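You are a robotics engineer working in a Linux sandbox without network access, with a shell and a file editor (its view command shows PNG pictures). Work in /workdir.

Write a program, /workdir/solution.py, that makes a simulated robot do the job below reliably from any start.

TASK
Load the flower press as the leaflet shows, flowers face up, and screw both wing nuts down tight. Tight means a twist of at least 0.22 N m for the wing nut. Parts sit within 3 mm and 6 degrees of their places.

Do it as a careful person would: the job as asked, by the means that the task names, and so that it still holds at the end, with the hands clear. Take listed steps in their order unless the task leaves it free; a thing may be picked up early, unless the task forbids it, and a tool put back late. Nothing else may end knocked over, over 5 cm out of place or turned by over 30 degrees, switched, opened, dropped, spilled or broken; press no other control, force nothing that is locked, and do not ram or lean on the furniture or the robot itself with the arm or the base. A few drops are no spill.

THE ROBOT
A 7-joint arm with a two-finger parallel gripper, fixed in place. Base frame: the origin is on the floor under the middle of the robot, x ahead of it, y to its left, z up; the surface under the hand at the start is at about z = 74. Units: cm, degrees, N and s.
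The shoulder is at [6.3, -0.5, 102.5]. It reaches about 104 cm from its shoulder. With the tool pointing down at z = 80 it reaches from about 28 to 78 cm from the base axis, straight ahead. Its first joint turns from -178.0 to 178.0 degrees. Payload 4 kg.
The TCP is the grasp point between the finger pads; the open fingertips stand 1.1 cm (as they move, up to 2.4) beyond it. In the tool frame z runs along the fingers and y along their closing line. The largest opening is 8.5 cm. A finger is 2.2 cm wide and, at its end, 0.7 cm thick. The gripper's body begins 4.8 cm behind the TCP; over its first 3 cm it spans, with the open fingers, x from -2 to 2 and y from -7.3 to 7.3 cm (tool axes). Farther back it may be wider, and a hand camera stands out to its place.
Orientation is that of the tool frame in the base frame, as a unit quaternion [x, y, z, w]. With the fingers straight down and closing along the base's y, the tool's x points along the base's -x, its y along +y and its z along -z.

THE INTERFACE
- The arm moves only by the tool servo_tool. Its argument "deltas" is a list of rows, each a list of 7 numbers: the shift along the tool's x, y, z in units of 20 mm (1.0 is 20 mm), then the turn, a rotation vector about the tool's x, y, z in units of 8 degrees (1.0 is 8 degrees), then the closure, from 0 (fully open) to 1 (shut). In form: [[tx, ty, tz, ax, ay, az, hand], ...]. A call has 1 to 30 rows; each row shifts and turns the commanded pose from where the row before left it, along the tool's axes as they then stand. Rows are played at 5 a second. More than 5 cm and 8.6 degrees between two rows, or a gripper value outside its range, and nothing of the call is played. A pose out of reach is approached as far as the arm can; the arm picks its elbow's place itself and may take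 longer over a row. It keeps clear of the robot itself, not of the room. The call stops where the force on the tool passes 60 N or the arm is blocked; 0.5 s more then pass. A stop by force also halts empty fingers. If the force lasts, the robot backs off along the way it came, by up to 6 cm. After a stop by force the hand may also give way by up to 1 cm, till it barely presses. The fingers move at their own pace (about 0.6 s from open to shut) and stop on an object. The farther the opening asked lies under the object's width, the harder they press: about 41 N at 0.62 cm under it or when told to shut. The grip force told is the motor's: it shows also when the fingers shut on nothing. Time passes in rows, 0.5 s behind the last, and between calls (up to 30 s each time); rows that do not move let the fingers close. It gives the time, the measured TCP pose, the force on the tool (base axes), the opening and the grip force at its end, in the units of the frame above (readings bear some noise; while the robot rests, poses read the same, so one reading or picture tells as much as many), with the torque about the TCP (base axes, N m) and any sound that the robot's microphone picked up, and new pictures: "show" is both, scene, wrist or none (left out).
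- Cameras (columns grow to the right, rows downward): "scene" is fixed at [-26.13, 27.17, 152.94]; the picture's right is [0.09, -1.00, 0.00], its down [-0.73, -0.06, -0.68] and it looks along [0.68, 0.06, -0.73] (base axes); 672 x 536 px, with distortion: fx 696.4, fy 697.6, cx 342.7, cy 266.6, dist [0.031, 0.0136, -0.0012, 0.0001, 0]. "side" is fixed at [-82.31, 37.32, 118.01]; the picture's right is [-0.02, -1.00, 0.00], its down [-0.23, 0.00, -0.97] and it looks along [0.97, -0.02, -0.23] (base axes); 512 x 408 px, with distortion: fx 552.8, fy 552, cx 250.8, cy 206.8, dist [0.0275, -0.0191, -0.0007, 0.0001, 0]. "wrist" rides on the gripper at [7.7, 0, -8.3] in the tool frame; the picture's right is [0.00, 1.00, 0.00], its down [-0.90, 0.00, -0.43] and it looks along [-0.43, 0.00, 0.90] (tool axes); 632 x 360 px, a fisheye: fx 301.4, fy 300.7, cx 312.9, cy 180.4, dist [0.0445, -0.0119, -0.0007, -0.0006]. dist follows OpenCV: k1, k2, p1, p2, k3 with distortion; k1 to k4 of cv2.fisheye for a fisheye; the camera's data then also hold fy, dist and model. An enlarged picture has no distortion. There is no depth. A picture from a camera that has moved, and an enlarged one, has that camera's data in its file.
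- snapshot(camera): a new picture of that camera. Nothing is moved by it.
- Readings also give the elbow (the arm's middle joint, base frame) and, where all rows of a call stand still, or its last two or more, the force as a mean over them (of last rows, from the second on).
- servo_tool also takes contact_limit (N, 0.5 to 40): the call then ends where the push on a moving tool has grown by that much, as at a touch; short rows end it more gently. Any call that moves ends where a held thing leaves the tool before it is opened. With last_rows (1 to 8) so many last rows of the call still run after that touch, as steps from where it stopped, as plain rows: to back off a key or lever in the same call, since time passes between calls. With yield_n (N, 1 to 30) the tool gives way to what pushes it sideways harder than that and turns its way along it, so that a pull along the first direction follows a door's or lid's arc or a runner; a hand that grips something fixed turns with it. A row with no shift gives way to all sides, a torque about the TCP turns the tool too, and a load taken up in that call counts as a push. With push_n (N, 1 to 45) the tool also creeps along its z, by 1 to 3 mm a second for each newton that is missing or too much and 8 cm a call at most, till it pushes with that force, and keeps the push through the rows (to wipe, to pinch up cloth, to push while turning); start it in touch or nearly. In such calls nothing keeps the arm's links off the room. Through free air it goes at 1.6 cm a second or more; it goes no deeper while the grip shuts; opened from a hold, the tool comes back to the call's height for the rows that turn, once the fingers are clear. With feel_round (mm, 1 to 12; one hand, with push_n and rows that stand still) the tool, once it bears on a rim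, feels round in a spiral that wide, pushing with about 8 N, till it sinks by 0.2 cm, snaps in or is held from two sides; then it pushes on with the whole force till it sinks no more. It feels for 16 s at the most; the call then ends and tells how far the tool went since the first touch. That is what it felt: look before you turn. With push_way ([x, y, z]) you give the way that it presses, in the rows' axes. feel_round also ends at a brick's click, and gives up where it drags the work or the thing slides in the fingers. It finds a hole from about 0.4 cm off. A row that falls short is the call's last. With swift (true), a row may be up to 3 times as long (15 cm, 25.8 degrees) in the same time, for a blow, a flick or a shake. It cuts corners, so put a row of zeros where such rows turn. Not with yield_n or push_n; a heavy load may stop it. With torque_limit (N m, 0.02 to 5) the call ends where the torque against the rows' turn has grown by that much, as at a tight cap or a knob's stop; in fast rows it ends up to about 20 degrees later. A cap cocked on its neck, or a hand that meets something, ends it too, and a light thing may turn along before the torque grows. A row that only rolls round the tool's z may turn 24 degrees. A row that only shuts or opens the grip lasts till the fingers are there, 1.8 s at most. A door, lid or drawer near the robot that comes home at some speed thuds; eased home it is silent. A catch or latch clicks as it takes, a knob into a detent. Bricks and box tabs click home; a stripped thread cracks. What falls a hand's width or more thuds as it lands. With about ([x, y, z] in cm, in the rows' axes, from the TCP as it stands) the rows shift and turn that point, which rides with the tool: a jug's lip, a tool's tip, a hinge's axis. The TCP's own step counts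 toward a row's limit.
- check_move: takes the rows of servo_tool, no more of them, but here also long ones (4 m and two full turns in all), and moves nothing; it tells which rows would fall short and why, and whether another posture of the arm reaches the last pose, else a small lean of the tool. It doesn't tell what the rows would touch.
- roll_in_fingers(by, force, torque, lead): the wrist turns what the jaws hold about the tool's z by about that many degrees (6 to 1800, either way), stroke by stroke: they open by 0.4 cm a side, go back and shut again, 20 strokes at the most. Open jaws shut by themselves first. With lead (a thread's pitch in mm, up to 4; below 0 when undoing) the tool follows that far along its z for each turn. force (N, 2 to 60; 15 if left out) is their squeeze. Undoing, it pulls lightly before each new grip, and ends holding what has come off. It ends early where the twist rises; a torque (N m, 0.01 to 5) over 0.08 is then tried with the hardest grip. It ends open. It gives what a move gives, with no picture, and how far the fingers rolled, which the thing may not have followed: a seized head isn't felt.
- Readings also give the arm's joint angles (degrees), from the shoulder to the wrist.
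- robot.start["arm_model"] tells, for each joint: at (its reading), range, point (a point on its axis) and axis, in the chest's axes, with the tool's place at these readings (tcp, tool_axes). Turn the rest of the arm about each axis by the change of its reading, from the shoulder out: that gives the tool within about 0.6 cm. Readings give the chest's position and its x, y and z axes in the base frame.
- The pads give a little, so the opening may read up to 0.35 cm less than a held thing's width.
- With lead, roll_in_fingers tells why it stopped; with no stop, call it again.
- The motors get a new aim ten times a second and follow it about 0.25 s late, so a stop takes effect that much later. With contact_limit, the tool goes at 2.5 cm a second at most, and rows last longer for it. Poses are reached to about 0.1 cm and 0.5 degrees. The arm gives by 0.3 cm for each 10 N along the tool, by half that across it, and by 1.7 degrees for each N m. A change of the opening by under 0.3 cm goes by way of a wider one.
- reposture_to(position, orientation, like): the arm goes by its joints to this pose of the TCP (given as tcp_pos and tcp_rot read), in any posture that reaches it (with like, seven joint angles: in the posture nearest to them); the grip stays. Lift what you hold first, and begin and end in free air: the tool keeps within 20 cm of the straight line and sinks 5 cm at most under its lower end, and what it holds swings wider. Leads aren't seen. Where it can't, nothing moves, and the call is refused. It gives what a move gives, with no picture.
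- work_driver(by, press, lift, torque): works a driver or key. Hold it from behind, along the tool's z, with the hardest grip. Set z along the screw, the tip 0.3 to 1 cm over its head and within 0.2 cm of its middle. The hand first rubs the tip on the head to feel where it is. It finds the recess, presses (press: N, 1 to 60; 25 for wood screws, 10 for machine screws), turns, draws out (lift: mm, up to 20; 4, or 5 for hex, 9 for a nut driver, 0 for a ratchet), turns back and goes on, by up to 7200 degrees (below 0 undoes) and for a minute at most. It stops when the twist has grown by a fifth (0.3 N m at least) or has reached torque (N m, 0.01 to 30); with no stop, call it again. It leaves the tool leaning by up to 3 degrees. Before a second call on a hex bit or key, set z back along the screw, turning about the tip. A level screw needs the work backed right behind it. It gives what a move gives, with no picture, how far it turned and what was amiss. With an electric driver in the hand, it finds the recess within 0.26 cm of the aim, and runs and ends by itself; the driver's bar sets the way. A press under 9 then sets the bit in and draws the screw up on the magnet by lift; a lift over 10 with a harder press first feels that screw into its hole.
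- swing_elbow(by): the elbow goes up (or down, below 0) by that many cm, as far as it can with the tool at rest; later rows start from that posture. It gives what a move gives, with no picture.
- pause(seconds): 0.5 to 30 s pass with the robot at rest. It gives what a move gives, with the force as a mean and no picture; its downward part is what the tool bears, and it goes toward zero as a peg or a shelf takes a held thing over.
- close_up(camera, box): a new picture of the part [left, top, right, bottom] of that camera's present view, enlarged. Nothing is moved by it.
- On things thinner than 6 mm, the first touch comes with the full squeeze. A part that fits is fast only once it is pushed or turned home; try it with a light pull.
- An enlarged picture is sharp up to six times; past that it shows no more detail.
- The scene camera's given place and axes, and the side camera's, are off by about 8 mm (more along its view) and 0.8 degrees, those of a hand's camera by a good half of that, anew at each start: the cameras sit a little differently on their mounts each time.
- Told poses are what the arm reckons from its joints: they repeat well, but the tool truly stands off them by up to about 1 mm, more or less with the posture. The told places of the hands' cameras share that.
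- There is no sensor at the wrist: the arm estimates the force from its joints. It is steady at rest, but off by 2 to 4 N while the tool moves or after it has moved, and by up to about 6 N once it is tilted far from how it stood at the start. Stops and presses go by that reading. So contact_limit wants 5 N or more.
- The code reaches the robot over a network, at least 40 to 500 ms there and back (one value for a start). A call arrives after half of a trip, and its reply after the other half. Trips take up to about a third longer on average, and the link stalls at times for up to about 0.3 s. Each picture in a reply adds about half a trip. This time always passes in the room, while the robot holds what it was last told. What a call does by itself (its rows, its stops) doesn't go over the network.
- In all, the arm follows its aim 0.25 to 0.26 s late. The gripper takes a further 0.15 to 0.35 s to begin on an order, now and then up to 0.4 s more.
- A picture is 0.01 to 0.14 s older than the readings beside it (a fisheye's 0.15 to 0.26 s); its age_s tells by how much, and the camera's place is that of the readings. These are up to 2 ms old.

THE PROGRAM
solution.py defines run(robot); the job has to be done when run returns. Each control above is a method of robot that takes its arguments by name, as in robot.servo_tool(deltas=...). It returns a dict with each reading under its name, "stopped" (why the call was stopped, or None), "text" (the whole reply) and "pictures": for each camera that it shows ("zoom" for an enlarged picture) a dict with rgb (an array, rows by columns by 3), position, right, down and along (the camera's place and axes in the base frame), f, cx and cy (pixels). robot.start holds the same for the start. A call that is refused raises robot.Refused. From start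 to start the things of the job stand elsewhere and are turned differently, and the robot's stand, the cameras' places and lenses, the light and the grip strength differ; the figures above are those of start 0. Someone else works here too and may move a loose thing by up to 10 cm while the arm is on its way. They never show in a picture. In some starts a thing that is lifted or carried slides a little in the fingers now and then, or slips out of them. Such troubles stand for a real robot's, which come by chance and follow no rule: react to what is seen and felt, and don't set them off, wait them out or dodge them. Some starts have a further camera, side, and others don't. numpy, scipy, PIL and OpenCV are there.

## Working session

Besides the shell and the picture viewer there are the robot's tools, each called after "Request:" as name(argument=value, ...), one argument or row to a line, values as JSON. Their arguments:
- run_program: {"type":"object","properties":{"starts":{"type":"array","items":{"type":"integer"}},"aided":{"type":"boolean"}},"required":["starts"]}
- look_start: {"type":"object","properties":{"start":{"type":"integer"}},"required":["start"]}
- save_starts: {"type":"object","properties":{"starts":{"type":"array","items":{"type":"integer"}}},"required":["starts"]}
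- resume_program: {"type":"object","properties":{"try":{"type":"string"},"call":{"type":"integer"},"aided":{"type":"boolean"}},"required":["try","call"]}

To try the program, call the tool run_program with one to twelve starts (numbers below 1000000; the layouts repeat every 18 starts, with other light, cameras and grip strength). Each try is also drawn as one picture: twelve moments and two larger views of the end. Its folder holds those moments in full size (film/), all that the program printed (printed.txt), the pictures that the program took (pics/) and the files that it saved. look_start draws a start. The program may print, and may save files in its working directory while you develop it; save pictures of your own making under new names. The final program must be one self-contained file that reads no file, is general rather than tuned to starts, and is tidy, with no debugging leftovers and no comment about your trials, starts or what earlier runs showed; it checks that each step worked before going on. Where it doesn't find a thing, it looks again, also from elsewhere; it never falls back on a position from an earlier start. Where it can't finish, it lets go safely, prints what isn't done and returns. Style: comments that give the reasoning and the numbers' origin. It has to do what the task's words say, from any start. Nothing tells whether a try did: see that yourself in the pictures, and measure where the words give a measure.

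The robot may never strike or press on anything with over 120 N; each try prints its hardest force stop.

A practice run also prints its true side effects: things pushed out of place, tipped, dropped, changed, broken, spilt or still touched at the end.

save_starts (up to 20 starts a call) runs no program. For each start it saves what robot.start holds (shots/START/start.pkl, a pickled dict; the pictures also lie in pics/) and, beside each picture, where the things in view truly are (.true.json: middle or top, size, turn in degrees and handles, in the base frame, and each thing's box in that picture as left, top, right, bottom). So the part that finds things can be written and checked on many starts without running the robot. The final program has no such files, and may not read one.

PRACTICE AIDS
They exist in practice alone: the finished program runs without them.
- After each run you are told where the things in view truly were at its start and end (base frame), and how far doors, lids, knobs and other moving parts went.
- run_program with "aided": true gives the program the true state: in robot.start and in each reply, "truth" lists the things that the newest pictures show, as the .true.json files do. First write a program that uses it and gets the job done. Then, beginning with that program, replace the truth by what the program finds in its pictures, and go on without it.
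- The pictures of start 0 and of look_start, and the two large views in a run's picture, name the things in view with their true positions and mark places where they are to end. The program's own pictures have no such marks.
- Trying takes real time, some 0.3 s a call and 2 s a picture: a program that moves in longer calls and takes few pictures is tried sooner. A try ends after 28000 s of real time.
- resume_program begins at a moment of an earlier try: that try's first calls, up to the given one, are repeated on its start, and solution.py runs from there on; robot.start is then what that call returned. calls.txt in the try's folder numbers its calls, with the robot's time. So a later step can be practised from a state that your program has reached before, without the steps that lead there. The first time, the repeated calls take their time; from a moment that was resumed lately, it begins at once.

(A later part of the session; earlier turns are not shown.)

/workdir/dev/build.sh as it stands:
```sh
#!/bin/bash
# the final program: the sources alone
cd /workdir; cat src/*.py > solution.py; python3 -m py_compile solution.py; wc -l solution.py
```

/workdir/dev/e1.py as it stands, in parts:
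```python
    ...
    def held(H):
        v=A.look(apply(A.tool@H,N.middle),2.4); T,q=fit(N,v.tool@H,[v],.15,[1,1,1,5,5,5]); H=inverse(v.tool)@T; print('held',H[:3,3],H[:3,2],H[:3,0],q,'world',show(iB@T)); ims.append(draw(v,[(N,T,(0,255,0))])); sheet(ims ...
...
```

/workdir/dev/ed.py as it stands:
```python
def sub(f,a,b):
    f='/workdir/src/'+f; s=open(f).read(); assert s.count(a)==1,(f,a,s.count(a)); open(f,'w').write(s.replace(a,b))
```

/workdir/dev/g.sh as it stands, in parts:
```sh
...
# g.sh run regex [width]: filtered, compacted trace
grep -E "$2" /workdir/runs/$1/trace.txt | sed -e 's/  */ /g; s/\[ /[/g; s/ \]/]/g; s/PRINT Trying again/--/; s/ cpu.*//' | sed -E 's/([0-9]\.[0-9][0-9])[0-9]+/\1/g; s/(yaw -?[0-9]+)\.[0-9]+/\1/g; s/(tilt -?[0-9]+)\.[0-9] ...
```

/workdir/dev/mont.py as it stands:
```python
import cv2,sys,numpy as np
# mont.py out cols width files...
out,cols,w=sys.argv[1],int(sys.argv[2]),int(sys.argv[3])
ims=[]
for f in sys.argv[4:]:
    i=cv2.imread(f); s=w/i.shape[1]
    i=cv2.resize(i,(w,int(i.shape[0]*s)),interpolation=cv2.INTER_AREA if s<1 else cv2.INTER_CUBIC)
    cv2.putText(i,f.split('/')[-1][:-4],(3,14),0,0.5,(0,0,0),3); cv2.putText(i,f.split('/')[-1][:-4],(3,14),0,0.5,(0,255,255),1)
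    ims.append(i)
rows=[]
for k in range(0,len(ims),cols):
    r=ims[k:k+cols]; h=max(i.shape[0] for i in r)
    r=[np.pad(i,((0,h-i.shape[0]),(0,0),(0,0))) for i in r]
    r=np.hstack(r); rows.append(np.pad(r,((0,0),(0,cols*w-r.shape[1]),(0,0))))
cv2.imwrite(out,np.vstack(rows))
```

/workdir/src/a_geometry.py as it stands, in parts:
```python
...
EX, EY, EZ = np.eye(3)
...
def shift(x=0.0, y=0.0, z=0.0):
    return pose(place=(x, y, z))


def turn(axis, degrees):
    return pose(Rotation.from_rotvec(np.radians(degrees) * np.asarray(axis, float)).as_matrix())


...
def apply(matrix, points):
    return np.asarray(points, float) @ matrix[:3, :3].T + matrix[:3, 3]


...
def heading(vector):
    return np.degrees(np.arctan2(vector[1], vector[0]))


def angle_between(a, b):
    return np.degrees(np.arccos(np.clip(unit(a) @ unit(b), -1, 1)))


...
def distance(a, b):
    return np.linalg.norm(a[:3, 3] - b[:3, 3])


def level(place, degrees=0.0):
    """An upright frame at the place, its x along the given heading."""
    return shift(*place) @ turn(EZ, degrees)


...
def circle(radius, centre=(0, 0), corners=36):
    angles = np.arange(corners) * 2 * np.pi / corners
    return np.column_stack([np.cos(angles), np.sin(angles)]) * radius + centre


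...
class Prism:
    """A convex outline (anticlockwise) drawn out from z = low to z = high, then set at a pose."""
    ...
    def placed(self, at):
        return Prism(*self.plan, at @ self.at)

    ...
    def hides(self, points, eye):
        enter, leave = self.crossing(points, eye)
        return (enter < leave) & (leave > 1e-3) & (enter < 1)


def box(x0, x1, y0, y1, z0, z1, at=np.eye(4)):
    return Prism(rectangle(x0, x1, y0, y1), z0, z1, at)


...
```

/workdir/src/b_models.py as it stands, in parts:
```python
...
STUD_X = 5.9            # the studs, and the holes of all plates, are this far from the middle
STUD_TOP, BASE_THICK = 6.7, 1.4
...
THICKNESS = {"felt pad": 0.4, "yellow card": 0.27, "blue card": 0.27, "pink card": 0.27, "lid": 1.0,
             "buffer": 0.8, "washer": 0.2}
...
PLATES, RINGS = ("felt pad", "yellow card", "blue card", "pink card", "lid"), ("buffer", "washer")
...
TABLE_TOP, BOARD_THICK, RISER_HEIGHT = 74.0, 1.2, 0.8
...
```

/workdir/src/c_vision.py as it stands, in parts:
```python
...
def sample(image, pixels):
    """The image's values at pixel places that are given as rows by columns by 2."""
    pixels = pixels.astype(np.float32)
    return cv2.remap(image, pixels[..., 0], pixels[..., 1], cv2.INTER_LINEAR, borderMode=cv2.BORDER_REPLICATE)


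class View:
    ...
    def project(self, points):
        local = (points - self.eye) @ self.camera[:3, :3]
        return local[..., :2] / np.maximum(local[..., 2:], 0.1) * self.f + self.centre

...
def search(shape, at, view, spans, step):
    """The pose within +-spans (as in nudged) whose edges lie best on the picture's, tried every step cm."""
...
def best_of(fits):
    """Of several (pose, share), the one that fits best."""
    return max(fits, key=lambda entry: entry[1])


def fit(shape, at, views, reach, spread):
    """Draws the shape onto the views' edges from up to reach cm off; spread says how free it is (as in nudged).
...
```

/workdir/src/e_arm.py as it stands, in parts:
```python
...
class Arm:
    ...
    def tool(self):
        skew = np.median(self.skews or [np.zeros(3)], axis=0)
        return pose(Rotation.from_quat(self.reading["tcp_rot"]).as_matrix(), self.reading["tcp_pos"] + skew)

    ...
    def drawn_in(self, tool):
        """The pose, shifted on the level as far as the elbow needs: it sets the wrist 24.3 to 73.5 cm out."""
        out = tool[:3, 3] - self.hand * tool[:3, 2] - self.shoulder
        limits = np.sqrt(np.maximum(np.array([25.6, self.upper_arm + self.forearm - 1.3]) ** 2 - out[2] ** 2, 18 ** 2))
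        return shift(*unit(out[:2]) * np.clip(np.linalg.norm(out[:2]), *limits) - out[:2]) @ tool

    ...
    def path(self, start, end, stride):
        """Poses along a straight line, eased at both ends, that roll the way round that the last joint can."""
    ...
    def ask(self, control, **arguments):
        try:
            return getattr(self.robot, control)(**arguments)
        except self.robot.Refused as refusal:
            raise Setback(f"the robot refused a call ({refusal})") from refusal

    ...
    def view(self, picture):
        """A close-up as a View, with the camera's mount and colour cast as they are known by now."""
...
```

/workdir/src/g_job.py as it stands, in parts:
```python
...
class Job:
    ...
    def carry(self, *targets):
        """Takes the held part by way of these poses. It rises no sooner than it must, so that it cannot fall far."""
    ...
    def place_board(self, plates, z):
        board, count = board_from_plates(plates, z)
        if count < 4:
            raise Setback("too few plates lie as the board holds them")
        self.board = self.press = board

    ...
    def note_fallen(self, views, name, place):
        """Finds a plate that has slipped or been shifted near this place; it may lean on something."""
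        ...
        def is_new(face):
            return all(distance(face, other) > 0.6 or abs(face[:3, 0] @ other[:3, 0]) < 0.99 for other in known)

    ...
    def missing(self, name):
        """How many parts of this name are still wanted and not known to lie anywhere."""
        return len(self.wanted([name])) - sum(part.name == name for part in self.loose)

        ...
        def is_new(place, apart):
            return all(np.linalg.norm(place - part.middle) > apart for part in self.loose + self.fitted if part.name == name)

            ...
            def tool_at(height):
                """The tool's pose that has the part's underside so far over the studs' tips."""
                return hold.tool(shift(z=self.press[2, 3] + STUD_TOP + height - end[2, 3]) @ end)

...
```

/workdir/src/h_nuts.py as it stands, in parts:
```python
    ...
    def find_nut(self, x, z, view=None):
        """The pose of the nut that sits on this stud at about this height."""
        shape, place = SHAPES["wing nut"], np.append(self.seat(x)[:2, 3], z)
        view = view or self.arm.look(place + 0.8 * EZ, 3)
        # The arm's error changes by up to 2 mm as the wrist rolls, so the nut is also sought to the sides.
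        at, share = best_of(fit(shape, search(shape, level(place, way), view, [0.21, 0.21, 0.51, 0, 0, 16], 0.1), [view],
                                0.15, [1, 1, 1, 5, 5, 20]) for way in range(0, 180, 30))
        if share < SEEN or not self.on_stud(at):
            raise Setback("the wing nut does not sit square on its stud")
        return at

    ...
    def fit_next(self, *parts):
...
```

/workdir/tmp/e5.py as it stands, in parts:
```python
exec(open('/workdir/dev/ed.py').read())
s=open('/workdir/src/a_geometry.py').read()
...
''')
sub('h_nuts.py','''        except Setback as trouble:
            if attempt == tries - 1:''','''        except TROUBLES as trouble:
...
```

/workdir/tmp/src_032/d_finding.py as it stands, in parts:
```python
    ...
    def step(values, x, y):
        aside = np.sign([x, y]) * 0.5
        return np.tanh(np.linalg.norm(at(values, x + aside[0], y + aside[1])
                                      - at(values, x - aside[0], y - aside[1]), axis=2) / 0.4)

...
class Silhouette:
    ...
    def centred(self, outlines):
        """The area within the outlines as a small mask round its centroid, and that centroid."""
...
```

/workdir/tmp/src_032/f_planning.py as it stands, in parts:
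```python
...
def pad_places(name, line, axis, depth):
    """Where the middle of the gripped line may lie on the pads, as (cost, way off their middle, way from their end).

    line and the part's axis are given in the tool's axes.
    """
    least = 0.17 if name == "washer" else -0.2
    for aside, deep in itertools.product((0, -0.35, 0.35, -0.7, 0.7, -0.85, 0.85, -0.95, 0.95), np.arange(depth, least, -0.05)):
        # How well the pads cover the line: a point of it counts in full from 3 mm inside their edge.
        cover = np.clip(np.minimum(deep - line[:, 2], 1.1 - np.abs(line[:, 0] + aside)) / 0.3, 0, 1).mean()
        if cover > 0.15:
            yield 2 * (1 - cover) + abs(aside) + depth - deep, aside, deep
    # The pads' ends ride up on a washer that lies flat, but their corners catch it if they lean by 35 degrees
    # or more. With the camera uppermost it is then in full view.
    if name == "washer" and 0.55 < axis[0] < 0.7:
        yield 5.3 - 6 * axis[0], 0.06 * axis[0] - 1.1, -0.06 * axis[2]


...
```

```bash
cd /workdir; grep -n "#41[0-9] \|#42[0-9] \|#43[0-9] \|PRINT" runs/032_start33/trace.txt | cut -c1-250
```

```text
702:   #410 t807.8 settle n=3  p[27.74, 25.92, 77.71] F[-1.5, -0.3, -1.3] T[0.11, -0.24, 0.01] gap 2.44 0.0 j[-50, 125, 59, 39, -144]  ['mean force: [-1.34, -0.21, -1.23]']
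703:   #411 t809.1 grip n=1  p[27.74, 25.92, 77.71] F[-1.6, -0.7, -1.2] T[0.14, -0.23, -0.04] gap 1.32 24.7 j[-50, 125, 59, 39, -144]  ['mean force: [-1.5, -0.57, -1.28]']
704:   #412 t810.8 follow n=5  p[27.71, 25.91, 79.22] F[0.1, -0.1, -2.1] T[0.03, 0.08, -0.07] gap 1.32 24.9 j[-53, 125, 56, 41, -142]  ['mean force: [0.29, 0.09, -2.01]']
706:   #413 t818.4 follow n=30  p[50.97, 31.69, 85.62] F[1.2, 0.1, -1.5] T[0.06, 0.05, 0.03] gap 1.32 24.7 j[-89, 79, 74, 92, 105]  
707:   #414 t820.2 follow n=5  p[51.37, 31.86, 85.89] F[0.6, 0.6, -0.3] T[-0.09, 0.09, -0.06] gap 1.32 25.2 j[-89, 77, 74, 92, 110]  ['mean force: [0.64, 0.63, -0.45]']
708:   #415 look r=3.4
716:   #416 t823.5 follow n=5  p[50.44, 31.63, 84.75] F[0.3, 0.1, -0.2] T[0.09, 0.12, -0.12] gap 1.32 24.7 j[-89, 79, 74, 92, 109]  ['mean force: [0.15, 0.13, -0.03]']
718:   #417 t825.8 follow n=8 {'contact_limit': 5} p[50.49, 31.62, 84.36] F[0.3, 0.3, 0.6] T[0.03, 0.06, 0.06] gap 1.32 25.2 j[-89, 79, 74, 92, 109]  ['mean force: [0.23, 0.48, 0.63]']
719:   #418 t832.5 follow n=30 {'torque_limit': 0.4, 'push_n': 5} p[50.48, 31.66, 84.1] F[-0.3, -2.2, 5.2] T[0.15, 0.11, 0.06] gap 1.32 25.4 j[-40, 81, 36, 62, -105]  
720:   #419 t835.6 follow n=12 {'torque_limit': 0.4, 'push_n': 5} p[50.51, 31.66, 84.08] F[-0.9, -1.3, 5.5] T[0.1, 0.27, 0.01] gap 1.32 24.6 j[-21, 80, 18, 58, -162]  ['mean force: [-0.93, -1.33, 5.01]']
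721:   #420 look r=3
726:   #421 t838.9 grip n=1  p[50.5, 31.66, 84.09] F[0.6, 0.5, -0.6] T[-0.04, 0.22, 0.01] gap 2.41 0.2 j[-21, 80, 18, 58, -162]  ['mean force: [0.41, 0.38, -0.59]']
728:   #422 t840.2 grip n=1  p[50.5, 31.66, 84.09] F[0.4, 0.4, -0.5] T[-0.03, 0.16, 0.0] gap 4.52 0.0 j[-21, 80, 18, 58, -162]  ['mean force: [0.47, 0.42, -0.49]']
729:   #423 t845.2 roll_by n=13  p[50.49, 31.67, 83.72] F[0.9, -1.0, -0.6] T[0.25, 0.03, -0.04] gap 4.52 0.1 j[-76, 79, 65, 82, 79]  
730:   #424 t846.5 settle n=3  p[50.47, 31.68, 84.06] F[1.2, -0.5, -1.3] T[0.03, 0.13, -0.11] gap 4.52 0.1 j[-76, 80, 65, 82, 79]  ['mean force: [1.35, -0.63, -1.15]']
731:   #425 t847.8 settle n=3  p[50.47, 31.68, 84.2] F[0.8, -0.8, -1.3] T[0.08, 0.03, -0.03] gap 4.52 0.1 j[-76, 80, 65, 82, 78]  ['mean force: [0.78, -0.58, -1.31]']
732:   #426 t849.9 grip n=1  p[50.47, 31.68, 84.2] F[0.9, -0.3, -1.1] T[-0.06, 0.04, -0.05] gap 3.43 24.6 j[-76, 80, 65, 82, 78]  ['mean force: [1.04, -0.57, -1.38]']
735:PRINT Trying again: the fingers did not close on the wing nut's hub.
738:   #427 t851.1 grip n=1  p[50.47, 31.68, 84.2] F[0.8, -0.5, -1.0] T[-0.04, 0.02, -0.08] gap 4.52 0.1 j[-76, 80, 65, 82, 78]  ['mean force: [0.84, -0.39, -1.07]']
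739:   #428 t853.3 follow n=7  p[50.45, 31.68, 90.22] F[0.8, -1.4, -1.6] T[0.23, 0.02, -0.05] gap 4.52 0.1 j[-79, 76, 61, 87, 81]  ['mean force: [0.67, -1.53, -1.4]']
740:   #429 t854.6 grip n=1  p[50.45, 31.67, 90.21] F[0.8, -1.4, -1.8] T[0.25, 0.1, 0.01] gap 8.51 0.0 j[-79, 76, 61, 87, 81]  ['mean force: [0.76, -1.49, -1.64]']
741:   #430 t859.2 follow n=18  p[49.06, 30.35, 88.97] F[0.8, 0.0, -2.1] T[0.2, 0.17, -0.1] gap 8.51 0.0 j[-60, 82, 45, 72, -24]  ['mean force: [1.04, 0.05, -2.05]']
742:   #431 look r=3
745:   #432 t862.4 grip n=1  p[49.06, 30.25, 88.95] F[0.7, 0.5, -2.0] T[0.1, 0.12, -0.12] gap 4.52 0.1 j[-60, 82, 45, 72, -24]  ['mean force: [0.73, 0.43, -2.06]']
746:   #433 t864.8 follow n=7  p[50.49, 31.74, 86.72] F[-0.1, 0.3, -0.4] T[0.03, 0.0, 0.05] gap 4.52 0.1 j[-62, 78, 51, 74, -3]  ['mean force: [0.02, 0.03, -0.91]']
747:   #434 t867.7 follow n=11 {'contact_limit': 7} p[50.47, 31.73, 84.28] F[0.2, 0.2, -0.7] T[0.12, 0.04, -0.1] gap 4.52 0.0 j[-62, 80, 53, 72, -4]  ['mean force: [0.18, 0.32, -0.7]']
748:   #435 t869.8 grip n=1  p[50.51, 31.7, 84.3] F[1.6, -0.1, -0.3] T[-0.04, 0.12, -0.04] gap 1.32 25.0 j[-62, 80, 53, 72, -4]  ['mean force: [0.83, 0.16, -0.54]']
749:   #436 t872.0 roll_by n=6 {'torque_limit': 0.4} p[50.53, 31.68, 84.34] F[1.2, -2.7, -1.5] T[0.05, -0.19, -0.27] gap 1.32 25.2 j[34, 83, -28, 60, -69]  
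750:   #437 t873.3 grip n=1  p[50.44, 31.78, 84.29] F[0.0, 1.0, -0.7] T[-0.05, -0.12, -0.08] gap 4.52 0.0 j[33, 82, -28, 60, -69]  ['mean force: [0.35, -0.3, -0.81]']
751:   #438 look r=3
753:   #439 t877.9 roll_by n=9  p[50.53, 31.65, 84.33] F[1.4, -1.6, -1.1] T[0.45, 0.18, 0.18] gap 4.52 0.1 j[-61, 80, 52, 71, 55]  
847:PRINT The press is loaded and both wing nuts are tight.
850:PRINT end cpu 131
```

```bash
cd /workdir; sed -n 719,760p runs/032_start33/trace.txt | cut -c1-200; ls runs/032_start33/fits | grep "_42[0-9]_\|_43[0-9]_"
```

```text
   #418 t832.5 follow n=30 {'torque_limit': 0.4, 'push_n': 5} p[50.48, 31.66, 84.1] F[-0.3, -2.2, 5.2] T[0.15, 0.11, 0.06] gap 1.32 25.4 j[-40, 81, 36, 62, -105]  
   #419 t835.6 follow n=12 {'torque_limit': 0.4, 'push_n': 5} p[50.51, 31.66, 84.08] F[-0.9, -1.3, 5.5] T[0.1, 0.27, 0.01] gap 1.32 24.6 j[-21, 80, 18, 58, -162]  ['mean force: [-0.93, -1.33, 5.01]']
   #420 look r=3
FIT 198 find_nut wing nut share 0.59 at [5.804 0.081 6.312] yaw 54.88 tilt 0.22 moved [0.02  0.025 0.012] [0.1 0.2 3.7]
FIT 199 find_nut wing nut share 0.79 at [5.807 0.083 6.314] yaw 113.58 tilt 0.24 moved [-0.026 -0.063  0.114] [-0.1 -0.2 -0.7]
FIT 200 find_nut wing nut share 0.73 at [5.815 0.076 6.325] yaw 172.70 tilt 0.47 moved [-0.012 -0.123  0.225] [-0.3  0.4  1.5]
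FIT 201 find_nut wing nut share 0.80 at [5.811 0.076 6.324] yaw -157.96 tilt 0.23 moved [0.021 0.017 0.024] [-0.1  0.2  0.9]
   #421 t838.9 grip n=1  p[50.5, 31.66, 84.09] F[0.6, 0.5, -0.6] T[-0.04, 0.22, 0.01] gap 2.41 0.2 j[-21, 80, 18, 58, -162]  ['mean force: [0.41, 0.38, -0.59]']
>> tighten 5.9 cpu 115
   #422 t840.2 grip n=1  p[50.5, 31.66, 84.09] F[0.4, 0.4, -0.5] T[-0.03, 0.16, 0.0] gap 4.52 0.0 j[-21, 80, 18, 58, -162]  ['mean force: [0.47, 0.42, -0.49]']
   #423 t845.2 roll_by n=13  p[50.49, 31.67, 83.72] F[0.9, -1.0, -0.6] T[0.25, 0.03, -0.04] gap 4.52 0.1 j[-76, 79, 65, 82, 79]  
   #424 t846.5 settle n=3  p[50.47, 31.68, 84.06] F[1.2, -0.5, -1.3] T[0.03, 0.13, -0.11] gap 4.52 0.1 j[-76, 80, 65, 82, 79]  ['mean force: [1.35, -0.63, -1.15]']
   #425 t847.8 settle n=3  p[50.47, 31.68, 84.2] F[0.8, -0.8, -1.3] T[0.08, 0.03, -0.03] gap 4.52 0.1 j[-76, 80, 65, 82, 78]  ['mean force: [0.78, -0.58, -1.31]']
   #426 t849.9 grip n=1  p[50.47, 31.68, 84.2] F[0.9, -0.3, -1.1] T[-0.06, 0.04, -0.05] gap 3.43 24.6 j[-76, 80, 65, 82, 78]  ['mean force: [1.04, -0.57, -1.38]']
!! tighten: the fingers did not close on the wing nut's hub
!! fit_next: the fingers did not close on the wing nut's hub
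PRINT Trying again: the fingers did not close on the wing nut's hub.
>> try_again 1 cpu 115
>> free_hand cpu 115
   #427 t851.1 grip n=1  p[50.47, 31.68, 84.2] F[0.8, -0.5, -1.0] T[-0.04, 0.02, -0.08] gap 4.52 0.1 j[-76, 80, 65, 82, 78]  ['mean force: [0.84, -0.39, -1.07]']
   #428 t853.3 follow n=7  p[50.45, 31.68, 90.22] F[0.8, -1.4, -1.6] T[0.23, 0.02, -0.05] gap 4.52 0.1 j[-79, 76, 61, 87, 81]  ['mean force: [0.67, -1.53, -1.4]']
   #429 t854.6 grip n=1  p[50.45, 31.67, 90.21] F[0.8, -1.4, -1.8] T[0.25, 0.1, 0.01] gap 8.51 0.0 j[-79, 76, 61, 87, 81]  ['mean force: [0.76, -1.49, -1.64]']
   #430 t859.2 follow n=18  p[49.06, 30.35, 88.97] F[0.8, 0.0, -2.1] T[0.2, 0.17, -0.1] gap 8.51 0.0 j[-60, 82, 45, 72, -24]  ['mean force: [1.04, 0.05, -2.05]']
   #431 look r=3
FIT 202 find_nut wing nut share 0.89 at [5.906 0.011 6.336] yaw 113.43 tilt 0.02 moved [-0.044 -0.047 -0.174] [ 0.   0.  -0.8]
>> tighten 5.9 cpu 117
   #432 t862.4 grip n=1  p[49.06, 30.25, 88.95] F[0.7, 0.5, -2.0] T[0.1, 0.12, -0.12] gap 4.52 0.1 j[-60, 82, 45, 72, -24]  ['mean force: [0.73, 0.43, -2.06]']
   #433 t864.8 follow n=7  p[50.49, 31.74, 86.72] F[-0.1, 0.3, -0.4] T[0.03, 0.0, 0.05] gap 4.52 0.1 j[-62, 78, 51, 74, -3]  ['mean force: [0.02, 0.03, -0.91]']
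   #434 t867.7 follow n=11 {'contact_limit': 7} p[50.47, 31.73, 84.28] F[0.2, 0.2, -0.7] T[0.12, 0.04, -0.1] gap 4.52 0.0 j[-62, 80, 53, 72, -4]  ['mean force: [0.18, 0.32, -0.7]']
   #435 t869.8 grip n=1  p[50.51, 31.7, 84.3] F[1.6, -0.1, -0.3] T[-0.04, 0.12, -0.04] gap 1.32 25.0 j[-62, 80, 53, 72, -4]  ['mean force: [0.83, 0.16, -0.54]']
   #436 t872.0 roll_by n=6 {'torque_limit': 0.4} p[50.53, 31.68, 84.34] F[1.2, -2.7, -1.5] T[0.05, -0.19, -0.27] gap 1.32 25.2 j[34, 83, -28, 60, -69]  
   #437 t873.3 grip n=1  p[50.44, 31.78, 84.29] F[0.0, 1.0, -0.7] T[-0.05, -0.12, -0.08] gap 4.52 0.0 j[33, 82, -28, 60, -69]  ['mean force: [0.35, -0.3, -0.81]']
   #438 look r=3
FIT 203 find_nut wing nut share 0.88 at [5.752 0.061 6.287] yaw 171.15 tilt 0.28 moved [ 0.02  -0.039  0.051] [-0.2 -0.2 -0. ]
   #439 t877.9 roll_by n=9  p[50.53, 31.65, 84.33] F[1.4, -1.6, -1.1] T[0.45, 0.18, 0.18] gap 4.52 0.1 j[-61, 80, 52, 71, 55]  
   #440 t879.2 settle n=3  p[50.48, 31.78, 84.17] F[1.3, -0.5, -0.9] T[0.23, 0.17, 0.01] gap 4.52 0.1 j[-61, 80, 52, 71, 54]  ['mean force: [1.13, -0.63, -0.96]']
   #441 t880.6 settle n=3  p[50.45, 31.69, 84.19] F[1.9, -0.6, -1.1] T[0.13, 0.37, 0.05] gap 4.52 0.1 j[-61, 81, 52, 71, 54]  ['mean force: [1.87, -0.53, -1.11]']
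   #442 t882.1 grip n=1  p[50.45, 31.69, 84.18] F[1.8, -0.3, -0.7] T[0.18, 0.23, 0.04] gap 1.32 24.5 j[-61, 81, 52, 71, 54]  ['mean force: [1.92, -0.42, -0.86]']
   #443 t885.3 roll_by n=9 {'torque_limit': 0.4} p[50.5, 31.71, 84.24] F[0.2, -1.8, -0.7] T[0.15, -0.3, 0.01] gap 1.32 25.3 j[53, 83, -43, 67, -58]  
   #444 t886.6 grip n=1  p[50.41, 31.72, 84.23] F[-0.5, 0.5, -2.4] T[0.05, -0.09, -0.12] gap 4.52 0.1 j[53, 83, -43, 66, -58]  ['mean force: [0.23, -0.14, -1.66]']
   #445 look r=3
FIT 204 find_nut wing nut share 0.84 at [5.761 0.03  6.241] yaw 171.25 tilt 0.15 moved [-0.047  0.019 -0.046] [-0.1 -0.1  0.1]
198_420_find_nut.jpg
199_420_find_nut.jpg
200_420_find_nut.jpg
201_420_find_nut.jpg
202_431_find_nut.jpg
203_438_find_nut.jpg
```

```bash
cd /workdir; for s in 33 34 36 43 48; do echo == $s; grep -n "torque grew" runs/032_start$s/trace.txt | sed -e 's/{[^}]*}//' -e 's/the torque grew.*//' | cut -c1-200; done
```

```text
== 33
677:   #393 t781.6 roll_by n=19  p[42.21, 39.97, 83.77] F[0.3, -0.1, -0.4] T[-0.06, 0.07, -0.03] gap 1.19 25.1 j[-58, 82, 50, 69, -51] stopped in row 12: 
684:   #399 t790.1 roll_by n=10  p[42.1, 40.0, 83.76] F[-0.4, -0.5, -1.5] T[0.16, 0.03, -0.11] gap 1.25 25.0 j[-67, 82, 57, 74, -69] stopped in row 6: 
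817:   #494 t998.8 roll_by n=19  p[50.5, 31.65, 83.9] F[0.2, -1.2, -1.1] T[0.11, -0.1, 0.08] gap 1.25 24.2 j[-46, 80, 40, 64, -118] stopped in row 19: 
824:   #500 t1011.0 roll_by n=21  p[50.47, 31.66, 83.77] F[0.7, 0.2, -1.3] T[0.08, -0.05, 0.12] gap 1.19 24.9 j[-75, 80, 65, 81, 21] stopped in row 6: 
842:   #512 t1032.8 roll_by n=9  p[42.12, 39.97, 83.72] F[-0.3, -1.1, 0.1] T[0.15, -0.01, -0.17] gap 1.25 24.7 j[-57, 82, 49, 68, -75] stopped in row 5: 
== 34
671:   #384 t880.5 roll_by n=18  p[45.76, 36.28, 83.71] F[-0.6, -1.8, 1.1] T[0.14, 0.1, -0.12] gap 1.25 40.3 j[-66, 82, 57, 74, -42] stopped in row 10: 
678:   #389 t889.4 roll_by n=11  p[45.77, 36.28, 83.72] F[0.1, -1.7, 0.3] T[0.08, -0.02, -0.12] gap 1.25 40.3 j[-72, 82, 62, 77, -62] stopped in row 5: 
801:   #482 t1105.5 roll_by n=21  p[54.13, 27.93, 83.64] F[1.7, 0.2, -0.5] T[0.01, 0.07, -0.09] gap 1.25 40.6 j[-72, 78, 62, 79, 39] stopped in row 5: 
810:   #489 t1117.1 roll_by n=19  p[54.09, 28.03, 83.62] F[2.3, 0.0, 0.0] T[0.19, 0.08, -0.15] gap 1.25 41.0 j[-72, 78, 62, 79, 29] stopped in row 5: 
829:   #501 t1142.1 roll_by n=10  p[45.88, 36.37, 83.63] F[0.7, -1.4, 0.3] T[-0.14, 0.03, -0.24] gap 1.25 40.5 j[-56, 82, 49, 68, -58] stopped in row 5: 
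== 36
787:   #453 t866.5 roll_by n=19  p[42.1, 39.92, 83.79] F[-2.5, -0.1, 1.2] T[-0.04, -0.47, -0.03] gap 1.2 27.6 j[-61, 82, 52, 70, -51] stopped in row 12: 
797:   #462 t878.4 roll_by n=10  p[42.1, 39.94, 83.72] F[-2.4, -2.2, 0.7] T[0.29, -0.26, -0.23] gap 1.24 27.5 j[-69, 82, 60, 76, -64] stopped in row 5: 
910:   #546 t1051.9 roll_by n=18  p[50.55, 31.65, 83.73] F[-0.6, 0.7, 0.4] T[0.13, -0.39, -0.2] gap 1.24 28.1 j[-65, 80, 57, 74, -57] stopped in row 12: 
919:   #553 t1060.8 roll_by n=10  p[50.61, 31.64, 83.7] F[0.4, 2.1, -0.5] T[-0.12, -0.48, -0.3] gap 1.24 27.3 j[-70, 80, 61, 77, -63] stopped in row 5: 
937:   #565 t1081.5 roll_by n=9  p[42.22, 39.97, 83.72] F[-2.5, -0.4, -0.2] T[0.04, -0.22, -0.03] gap 1.24 28.0 j[-70, 82, 61, 76, -74] stopped in row 5: 
== 43
677:   #388 t700.1 roll_by n=21  p[49.23, 39.91, 83.65] F[-0.5, 0.9, -1.1] T[-0.43, 0.04, 0.12] gap 1.2 30.5 j[-64, 70, 56, 77, 39] stopped in row 5: 
686:   #395 t708.0 roll_by n=19  p[49.19, 39.89, 83.67] F[-1.2, 1.2, -1.6] T[-0.4, -0.1, -0.12] gap 1.24 30.4 j[-64, 70, 56, 77, 30] stopped in row 5: 
800:   #483 t884.0 roll_by n=19  p[57.61, 31.62, 83.73] F[0.6, 1.4, -1.7] T[-0.27, -0.12, 0.01] gap 1.24 30.5 j[-52, 65, 46, 74, -54] stopped in row 13: 
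809:   #490 t892.5 roll_by n=9  p[57.66, 31.58, 83.72] F[2.4, 2.7, -1.5] T[-0.42, -0.1, -0.17] gap 1.24 31.3 j[-61, 66, 55, 77, -64] stopped in row 5: 
827:   #502 t914.0 roll_by n=18  p[49.17, 39.93, 83.75] F[-1.4, 1.2, -2.8] T[-0.34, 0.06, -0.2] gap 1.24 30.2 j[-77, 70, 68, 85, 19] stopped in row 5: 
== 48
677:   #392 t733.8 roll_by n=19  p[38.57, 43.43, 83.76] F[-1.3, -3.1, 1.4] T[0.22, 0.06, -0.07] gap 1.25 40.8 j[-71, 81, 61, 78, -36] stopped in row 10: 
685:   #398 t741.5 roll_by n=12  p[38.56, 43.46, 83.66] F[-0.6, -0.9, 1.5] T[0.0, -0.01, -0.05] gap 1.2 41.3 j[-70, 81, 60, 77, -54] stopped in row 5: 
821:   #495 t925.4 roll_by n=21  p[46.99, 35.16, 83.73] F[0.4, 1.7, 0.3] T[-0.22, -0.11, -0.17] gap 1.25 40.5 j[-70, 81, 60, 77, 34] stopped in row 5: 
829:   #501 t933.1 roll_by n=19  p[47.03, 35.11, 83.66] F[2.4, 0.4, -0.8] T[-0.08, 0.37, -0.24] gap 1.25 40.4 j[-69, 81, 59, 76, 20] stopped in row 5: 
846:   #513 t953.0 roll_by n=10  p[38.66, 43.51, 83.59] F[-1.3, -2.4, 0.8] T[0.01, -0.04, -0.25] gap 1.25 40.6 j[-54, 81, 47, 67, -53] stopped in row 5: 
```

```bash
cd /workdir; cat dev/ed.py; grep -il "crack\|thud" runs/032_*/trace.txt; grep -ih -o "sound[^]]*" runs/032_*/trace.txt | sort | uniq -c; awk 'length>125{print FILENAME": "FNR": "length}' src/*.py; awk 'length>120' src/*.py | wc -l
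```

```text
def sub(f,a,b):
    f='/workdir/src/'+f; s=open(f).read(); assert s.count(a)==1,(f,a,s.count(a)); open(f,'w').write(s.replace(a,b))
src/b_models.py: 95: 126
src/d_finding.py: 290: 129
src/f_planning.py: 141: 128
src/g_job.py: 230: 127
src/g_job.py: 256: 128
src/g_job.py: 305: 130
src/g_job.py: 381: 128
26
```

```bash
cd /workdir; python3 dev/mont.py tmp/m.png 2 450 runs/032_start33/fits/199_420_find_nut.jpg runs/032_start33/fits/201_420_find_nut.jpg; echo ok
```

```text
ok
```

View /workdir/tmp/m.png

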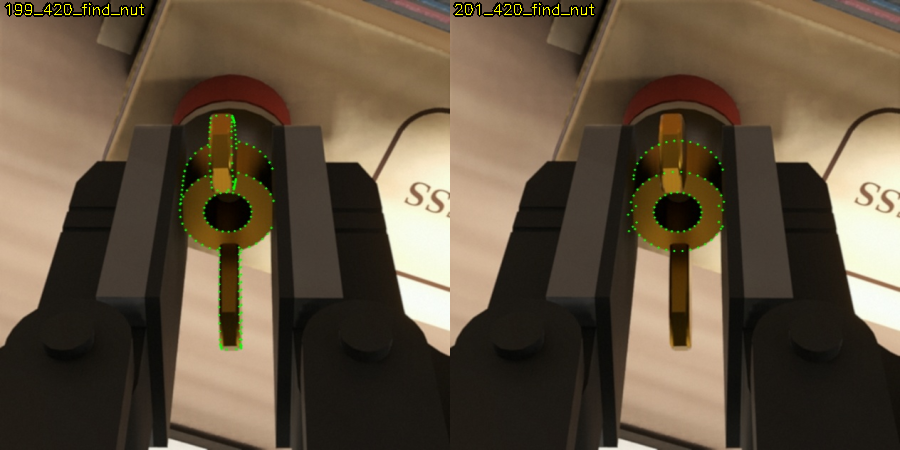

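```bash
cd /workdir; cat > tmp/e.py <<'EOF'
import sys; sys.path.insert(0,'/workdir/dev')
from ed import sub
sub('h_nuts.py','''        # The arm's error changes by up to 2 mm as the wrist rolls, so the nut is also sought to the sides.
        at, share = best_of(fit(shape, search(shape, level(place, way), view, [0.21, 0.21, 0.51, 0, 0, 16], 0.1), [view],
                                0.15, [1, 1, 1, 5, 5, 20]) for way in range(0, 180, 30))
''','''        # A held nut turns by no more than 34 degrees between the pads; at other headings they would hide its wings.
        ways = heading((view.tool @ self.held.at)[:3, 0]) + np.array([-30, 0, 30]) if self.held else range(0, 180, 30)
        # The arm's error changes by up to 2 mm as the wrist rolls, so the nut is also sought to the sides.
        guesses = [search(shape, level(place, way), view, [0.21, 0.21, 0.51, 0, 0, 16], 0.1) for way in ways]
        at, share = best_of(fit(shape, guess, [view], 0.15, [1, 1, 1, 5, 5, 20]) for guess in guesses)
''')
EOF
python3 tmp/e.py; awk 'length>120{print FILENAME":"FNR": "$0}' src/*.py
```

```text
src/b_models.py:47: PRESS = [box(-7.5, 7.5, -2.5, 2.5, 0, BASE_THICK)] + [Prism(circle(0.3, (x, 0), 8), 0, STUD_TOP) for x in (-STUD_X, STUD_X)]
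src/b_models.py:94:     return [links, links.placed(turn(EZ, 180)), box(-2, 2, -3, 3, -10.5, -4.8), Prism(circle(4.2, corners=10), -35, -10.5),
src/b_models.py:95:             box(4, 10.4, -1.7, 1.7, -13, -8.9), box(-5.1, -2.7, -1.7, 1.7, -13.2, -9), box(3.5, 8.7, -4.7, 4.7, -17.7, -14.7)]
src/d_finding.py:46:         sides = step(lengthwise, 0, 2.5) + step(lengthwise, 0, -2.5) + step(crosswise, 7.5, 0) + step(crosswise, -7.5, 0)
src/d_finding.py:126:         cv2.fillConvexPoly(mask, cv2.convexHull(view.project(apply(other.at, other.shape.corners)).astype(np.int32)), 0.4)
src/d_finding.py:142:             own = np.exp(-np.square((inner[..., 1:] - bleached) / 0.35).sum(axis=2)) * sample(mask, pixels[:, :len(border)])
src/d_finding.py:232:                 cv2.fillPoly(mask, [(((outline - middle) * self.scale + self.SIZE / 2) * 16).astype(np.int32)], 1, shift=4)
src/d_finding.py:239:         mask, middle = self.centred([cv2.convexHull(self.view.project(apply(at, solid.corners)).astype(np.float32))[:, 0]
src/d_finding.py:290:             outside, rim, brim, hole = np.split(sample(image, view.project(places[:, None] + apply(attitude, marks))), 4, axis=1)
src/d_finding.py:293:             merit = merit * (outer + inner / 2) * (1 - uneven) * np.exp(-np.linalg.norm(rim[..., 1:], axis=2).mean(axis=1))
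src/e_arm.py:131:                     self.reading = self.ask("reposture_to", position=tool[:3, 3].tolist(), like=[way, 15, 0, 85, 0, 80, 0],
src/f_planning.py:141:     for aside, deep in itertools.product((0, -0.35, 0.35, -0.7, 0.7, -0.85, 0.85, -0.95, 0.95), np.arange(depth, least, -0.05)):
src/f_planning.py:171:         shifts = [(extra + (spare < 1) / 2, aside, deep, spare) for extra, aside, deep in places for spare in (1.1, 0.6)]
src/g_job.py:198:         fits = [(at, share - 0.015 * rank) for rank, (at, share) in enumerate(fits) if is_new(at @ shift(z=THICKNESS[name]))]
src/g_job.py:219:             return all(np.linalg.norm(place - part.middle) > apart for part in self.loose + self.fitted if part.name == name)
src/g_job.py:230:         for place in last[:self.missing(name)] + low[:self.missing(name)] + high[:1] + low[self.missing(name):][:2] + last[1:]:
src/g_job.py:256:             self.place_board([part.at for part in self.loose], np.median([part.at[2, 3] for part in self.loose]) - RISER_HEIGHT)
src/g_job.py:305:             cost = 1.5 * sum(distance(tool, other) < 1.2 and angle_between(tool[:3, 1], other[:3, 1]) < 6 for other in self.tried)
src/g_job.py:338:         """Lifts the part just taken. A plate that hangs on a stud is levelled first, or it would jam and lift the press."""
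src/g_job.py:381:             if not any(solid.placed(tool @ hold.at).hides(tip, (tool @ arm.mount)[:3, 3]).any() for solid in hold.shape.solids):
src/g_job.py:408:                 ways = [arm.drawn_in(shift(*np.sign(along) * 17 * self.press[:3, 0]) @ tool_at(-3))] * int(abs(along) > 12)
src/g_job.py:434:         if np.linalg.norm(gave) > 0.35 or angle_between(hold.at[:3, 2], before[:3, 2]) > (2.5 if hold.name in PLATES else 9):
src/h_nuts.py:5:         """Presses the held nut lightly on the stud's tip and turns it as far as the wrist goes; says whether it took."""
src/h_nuts.py:151:         """After a setback the part may be on its seat after all. If not, it is looked for, at times with all small parts."""
src/h_nuts.py:166:             return self.fit_next(self.note_fallen(views, name, self.in_work.middle if self.in_work else self.press[:3, 3]))
```

```bash
cd /workdir; cat > tmp/e.py <<'EOF'
import sys; sys.path.insert(0,'/workdir/dev')
from ed import sub
sub('b_models.py','''PRESS = [box(-7.5, 7.5, -2.5, 2.5, 0, BASE_THICK)] + [Prism(circle(0.3, (x, 0), 8), 0, STUD_TOP) for x in (-STUD_X, STUD_X)]
''','''PRESS = [box(-7.5, 7.5, -2.5, 2.5, 0, BASE_THICK),
         *[Prism(circle(0.3, (x, 0), 8), 0, STUD_TOP) for x in (-STUD_X, STUD_X)]]
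''')
sub('b_models.py','''    return [links, links.placed(turn(EZ, 180)), box(-2, 2, -3, 3, -10.5, -4.8), Prism(circle(4.2, corners=10), -35, -10.5),
            box(4, 10.4, -1.7, 1.7, -13, -8.9), box(-5.1, -2.7, -1.7, 1.7, -13.2, -9), box(3.5, 8.7, -4.7, 4.7, -17.7, -14.7)]
''','''    return [links, links.placed(turn(EZ, 180)), box(-2, 2, -3, 3, -10.5, -4.8),
            Prism(circle(4.2, corners=10), -35, -10.5), box(4, 10.4, -1.7, 1.7, -13, -8.9),
            box(-5.1, -2.7, -1.7, 1.7, -13.2, -9), box(3.5, 8.7, -4.7, 4.7, -17.7, -14.7)]
''')
sub('d_finding.py','''        sides = step(lengthwise, 0, 2.5) + step(lengthwise, 0, -2.5) + step(crosswise, 7.5, 0) + step(crosswise, -7.5, 0)
''','''        sides = sum(step(lengthwise, 0, way * 2.5) + step(crosswise, way * 7.5, 0) for way in (-1, 1))
''')
sub('d_finding.py','''        cv2.fillConvexPoly(mask, cv2.convexHull(view.project(apply(other.at, other.shape.corners)).astype(np.int32)), 0.4)
''','''        corners = view.project(apply(other.at, other.shape.corners)).astype(np.int32)
        cv2.fillConvexPoly(mask, cv2.convexHull(corners), 0.4)
''')
sub('d_finding.py','''            own = np.exp(-np.square((inner[..., 1:] - bleached) / 0.35).sum(axis=2)) * sample(mask, pixels[:, :len(border)])
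''','''            own = np.exp(-np.square((inner[..., 1:] - bleached) / 0.35).sum(axis=2))
            own *= sample(mask, pixels[:, :len(border)])
''')
sub('d_finding.py','''                cv2.fillPoly(mask, [(((outline - middle) * self.scale + self.SIZE / 2) * 16).astype(np.int32)], 1, shift=4)
''','''                sixteenths = 16 * ((outline - middle) * self.scale + self.SIZE / 2)
                cv2.fillPoly(mask, [sixteenths.astype(np.int32)], 1, shift=4)
''')
sub('d_finding.py','''        mask, middle = self.centred([cv2.convexHull(self.view.project(apply(at, solid.corners)).astype(np.float32))[:, 0]
                                     for solid in shape.solids])
''','''        corners = [self.view.project(apply(at, solid.corners)).astype(np.float32) for solid in shape.solids]
        mask, middle = self.centred([cv2.convexHull(pixels)[:, 0] for pixels in corners])
''')
sub('d_finding.py','''            outside, rim, brim, hole = np.split(sample(image, view.project(places[:, None] + apply(attitude, marks))), 4, axis=1)
''','''            pixels = view.project(places[:, None] + apply(attitude, marks))
            outside, rim, brim, hole = np.split(sample(image, pixels), 4, axis=1)
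''')
sub('d_finding.py','''            merit = merit * (outer + inner / 2) * (1 - uneven) * np.exp(-np.linalg.norm(rim[..., 1:], axis=2).mean(axis=1))
''','''            grey = np.exp(-np.linalg.norm(rim[..., 1:], axis=2).mean(axis=1))
            merit = merit * (outer + inner / 2) * (1 - uneven) * grey
''')
sub('e_arm.py','''                    self.reading = self.ask("reposture_to", position=tool[:3, 3].tolist(), like=[way, 15, 0, 85, 0, 80, 0],
                                            orientation=Rotation.from_matrix(tool[:3, :3]).as_quat().tolist())
''','''                    self.reading = self.ask("reposture_to", position=tool[:3, 3].tolist(),
                                            orientation=Rotation.from_matrix(tool[:3, :3]).as_quat().tolist(),
                                            like=[way, 15, 0, 85, 0, 80, 0])
''')
sub('f_planning.py','''    least = 0.17 if name == "washer" else -0.2
    for aside, deep in itertools.product((0, -0.35, 0.35, -0.7, 0.7, -0.85, 0.85, -0.95, 0.95), np.arange(depth, least, -0.05)):
''','''    depths = np.arange(depth, 0.17 if name == "washer" else -0.2, -0.05)
    for aside, deep in itertools.product((0, -0.35, 0.35, -0.7, 0.7, -0.85, 0.85, -0.95, 0.95), depths):
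''')
sub('f_planning.py','''        shifts = [(extra + (spare < 1) / 2, aside, deep, spare) for extra, aside, deep in places for spare in (1.1, 0.6)]
''','''        shifts = [(extra + (spare < 1) / 2, aside, deep, spare)
                  for extra, aside, deep in places for spare in (1.1, 0.6)]
''')
sub('g_job.py','''        fits = [(at, share - 0.015 * rank) for rank, (at, share) in enumerate(fits) if is_new(at @ shift(z=THICKNESS[name]))]
''','''        fits = [(at, share - 0.015 * rank) for rank, (at, share) in enumerate(fits)
                if is_new(at @ shift(z=THICKNESS[name]))]
''')
sub('g_job.py','''            return all(np.linalg.norm(place - part.middle) > apart for part in self.loose + self.fitted if part.name == name)

        if not self.missing(name):
            return
''','''            twins = [part for part in self.loose + self.fitted if part.name == name]
            return all(np.linalg.norm(place - part.middle) > apart for part in twins)

        count = self.missing(name)
        if not count:
            return
''')
sub('g_job.py','''        for place in last[:self.missing(name)] + low[:self.missing(name)] + high[:1] + low[self.missing(name):][:2] + last[1:]:
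''','''        for place in last[:count] + low[:count] + high[:1] + low[count:count + 2] + last[1:]:
''')
sub('g_job.py','''            self.place_board([part.at for part in self.loose], np.median([part.at[2, 3] for part in self.loose]) - RISER_HEIGHT)
''','''            plates = [part.at for part in self.loose]
            self.place_board(plates, np.median([at[2, 3] for at in plates]) - RISER_HEIGHT)
''')
sub('g_job.py','''            cost = 1.5 * sum(distance(tool, other) < 1.2 and angle_between(tool[:3, 1], other[:3, 1]) < 6 for other in self.tried)
''','''            cost = 1.5 * sum(distance(tool, other) < 1.2 and angle_between(tool[:3, 1], other[:3, 1]) < 6
                             for other in self.tried)
''')
sub('g_job.py','''        """Lifts the part just taken. A plate that hangs on a stud is levelled first, or it would jam and lift the press."""
''','''        """Lifts the part just taken. A plate that hangs on a stud is levelled first, or it would lift the press."""
''')
sub('g_job.py','''            if not any(solid.placed(tool @ hold.at).hides(tip, (tool @ arm.mount)[:3, 3]).any() for solid in hold.shape.solids):
''','''            eye = (tool @ arm.mount)[:3, 3]
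            if not any(solid.placed(tool @ hold.at).hides(tip, eye).any() for solid in hold.shape.solids):
''')
sub('g_job.py','''                ways = [arm.drawn_in(shift(*np.sign(along) * 17 * self.press[:3, 0]) @ tool_at(-3))] * int(abs(along) > 12)
                self.carry(*ways, tool_at(1.3))
''','''                in_line = arm.drawn_in(shift(*np.sign(along) * 17 * self.press[:3, 0]) @ tool_at(-3))
                self.carry(*([in_line] if abs(along) > 12 else []), tool_at(1.3))
''')
sub('g_job.py','''        if np.linalg.norm(gave) > 0.35 or angle_between(hold.at[:3, 2], before[:3, 2]) > (2.5 if hold.name in PLATES else 9):
''','''        swung = angle_between(hold.at[:3, 2], before[:3, 2])
        if np.linalg.norm(gave) > 0.35 or swung > (2.5 if hold.name in PLATES else 9):
''')
sub('h_nuts.py','''        """Presses the held nut lightly on the stud's tip and turns it as far as the wrist goes; says whether it took."""
''','''        """Presses the held nut lightly on the stud and turns it as far as the wrist goes; says whether it took."""
''')
sub('h_nuts.py','''        """After a setback the part may be on its seat after all. If not, it is looked for, at times with all small parts."""
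''','''        """After a setback the part may be on its seat after all. If not, it is looked for.

        Every third time all small parts are found anew, as one that was moved may be in the way.
        """
''')
sub('h_nuts.py','''            return self.fit_next(self.note_fallen(views, name, self.in_work.middle if self.in_work else self.press[:3, 3]))
''','''            last_seen = self.in_work.middle if self.in_work else self.press[:3, 3]
            return self.fit_next(self.note_fallen(views, name, last_seen))
''')
EOF
python3 tmp/e.py; awk 'length>120{print FILENAME":"FNR": "$0}' src/*.py; dev/build.sh; cp -r src tmp/src_033; dev/exp.sh
```

```text
1903 solution.py
```

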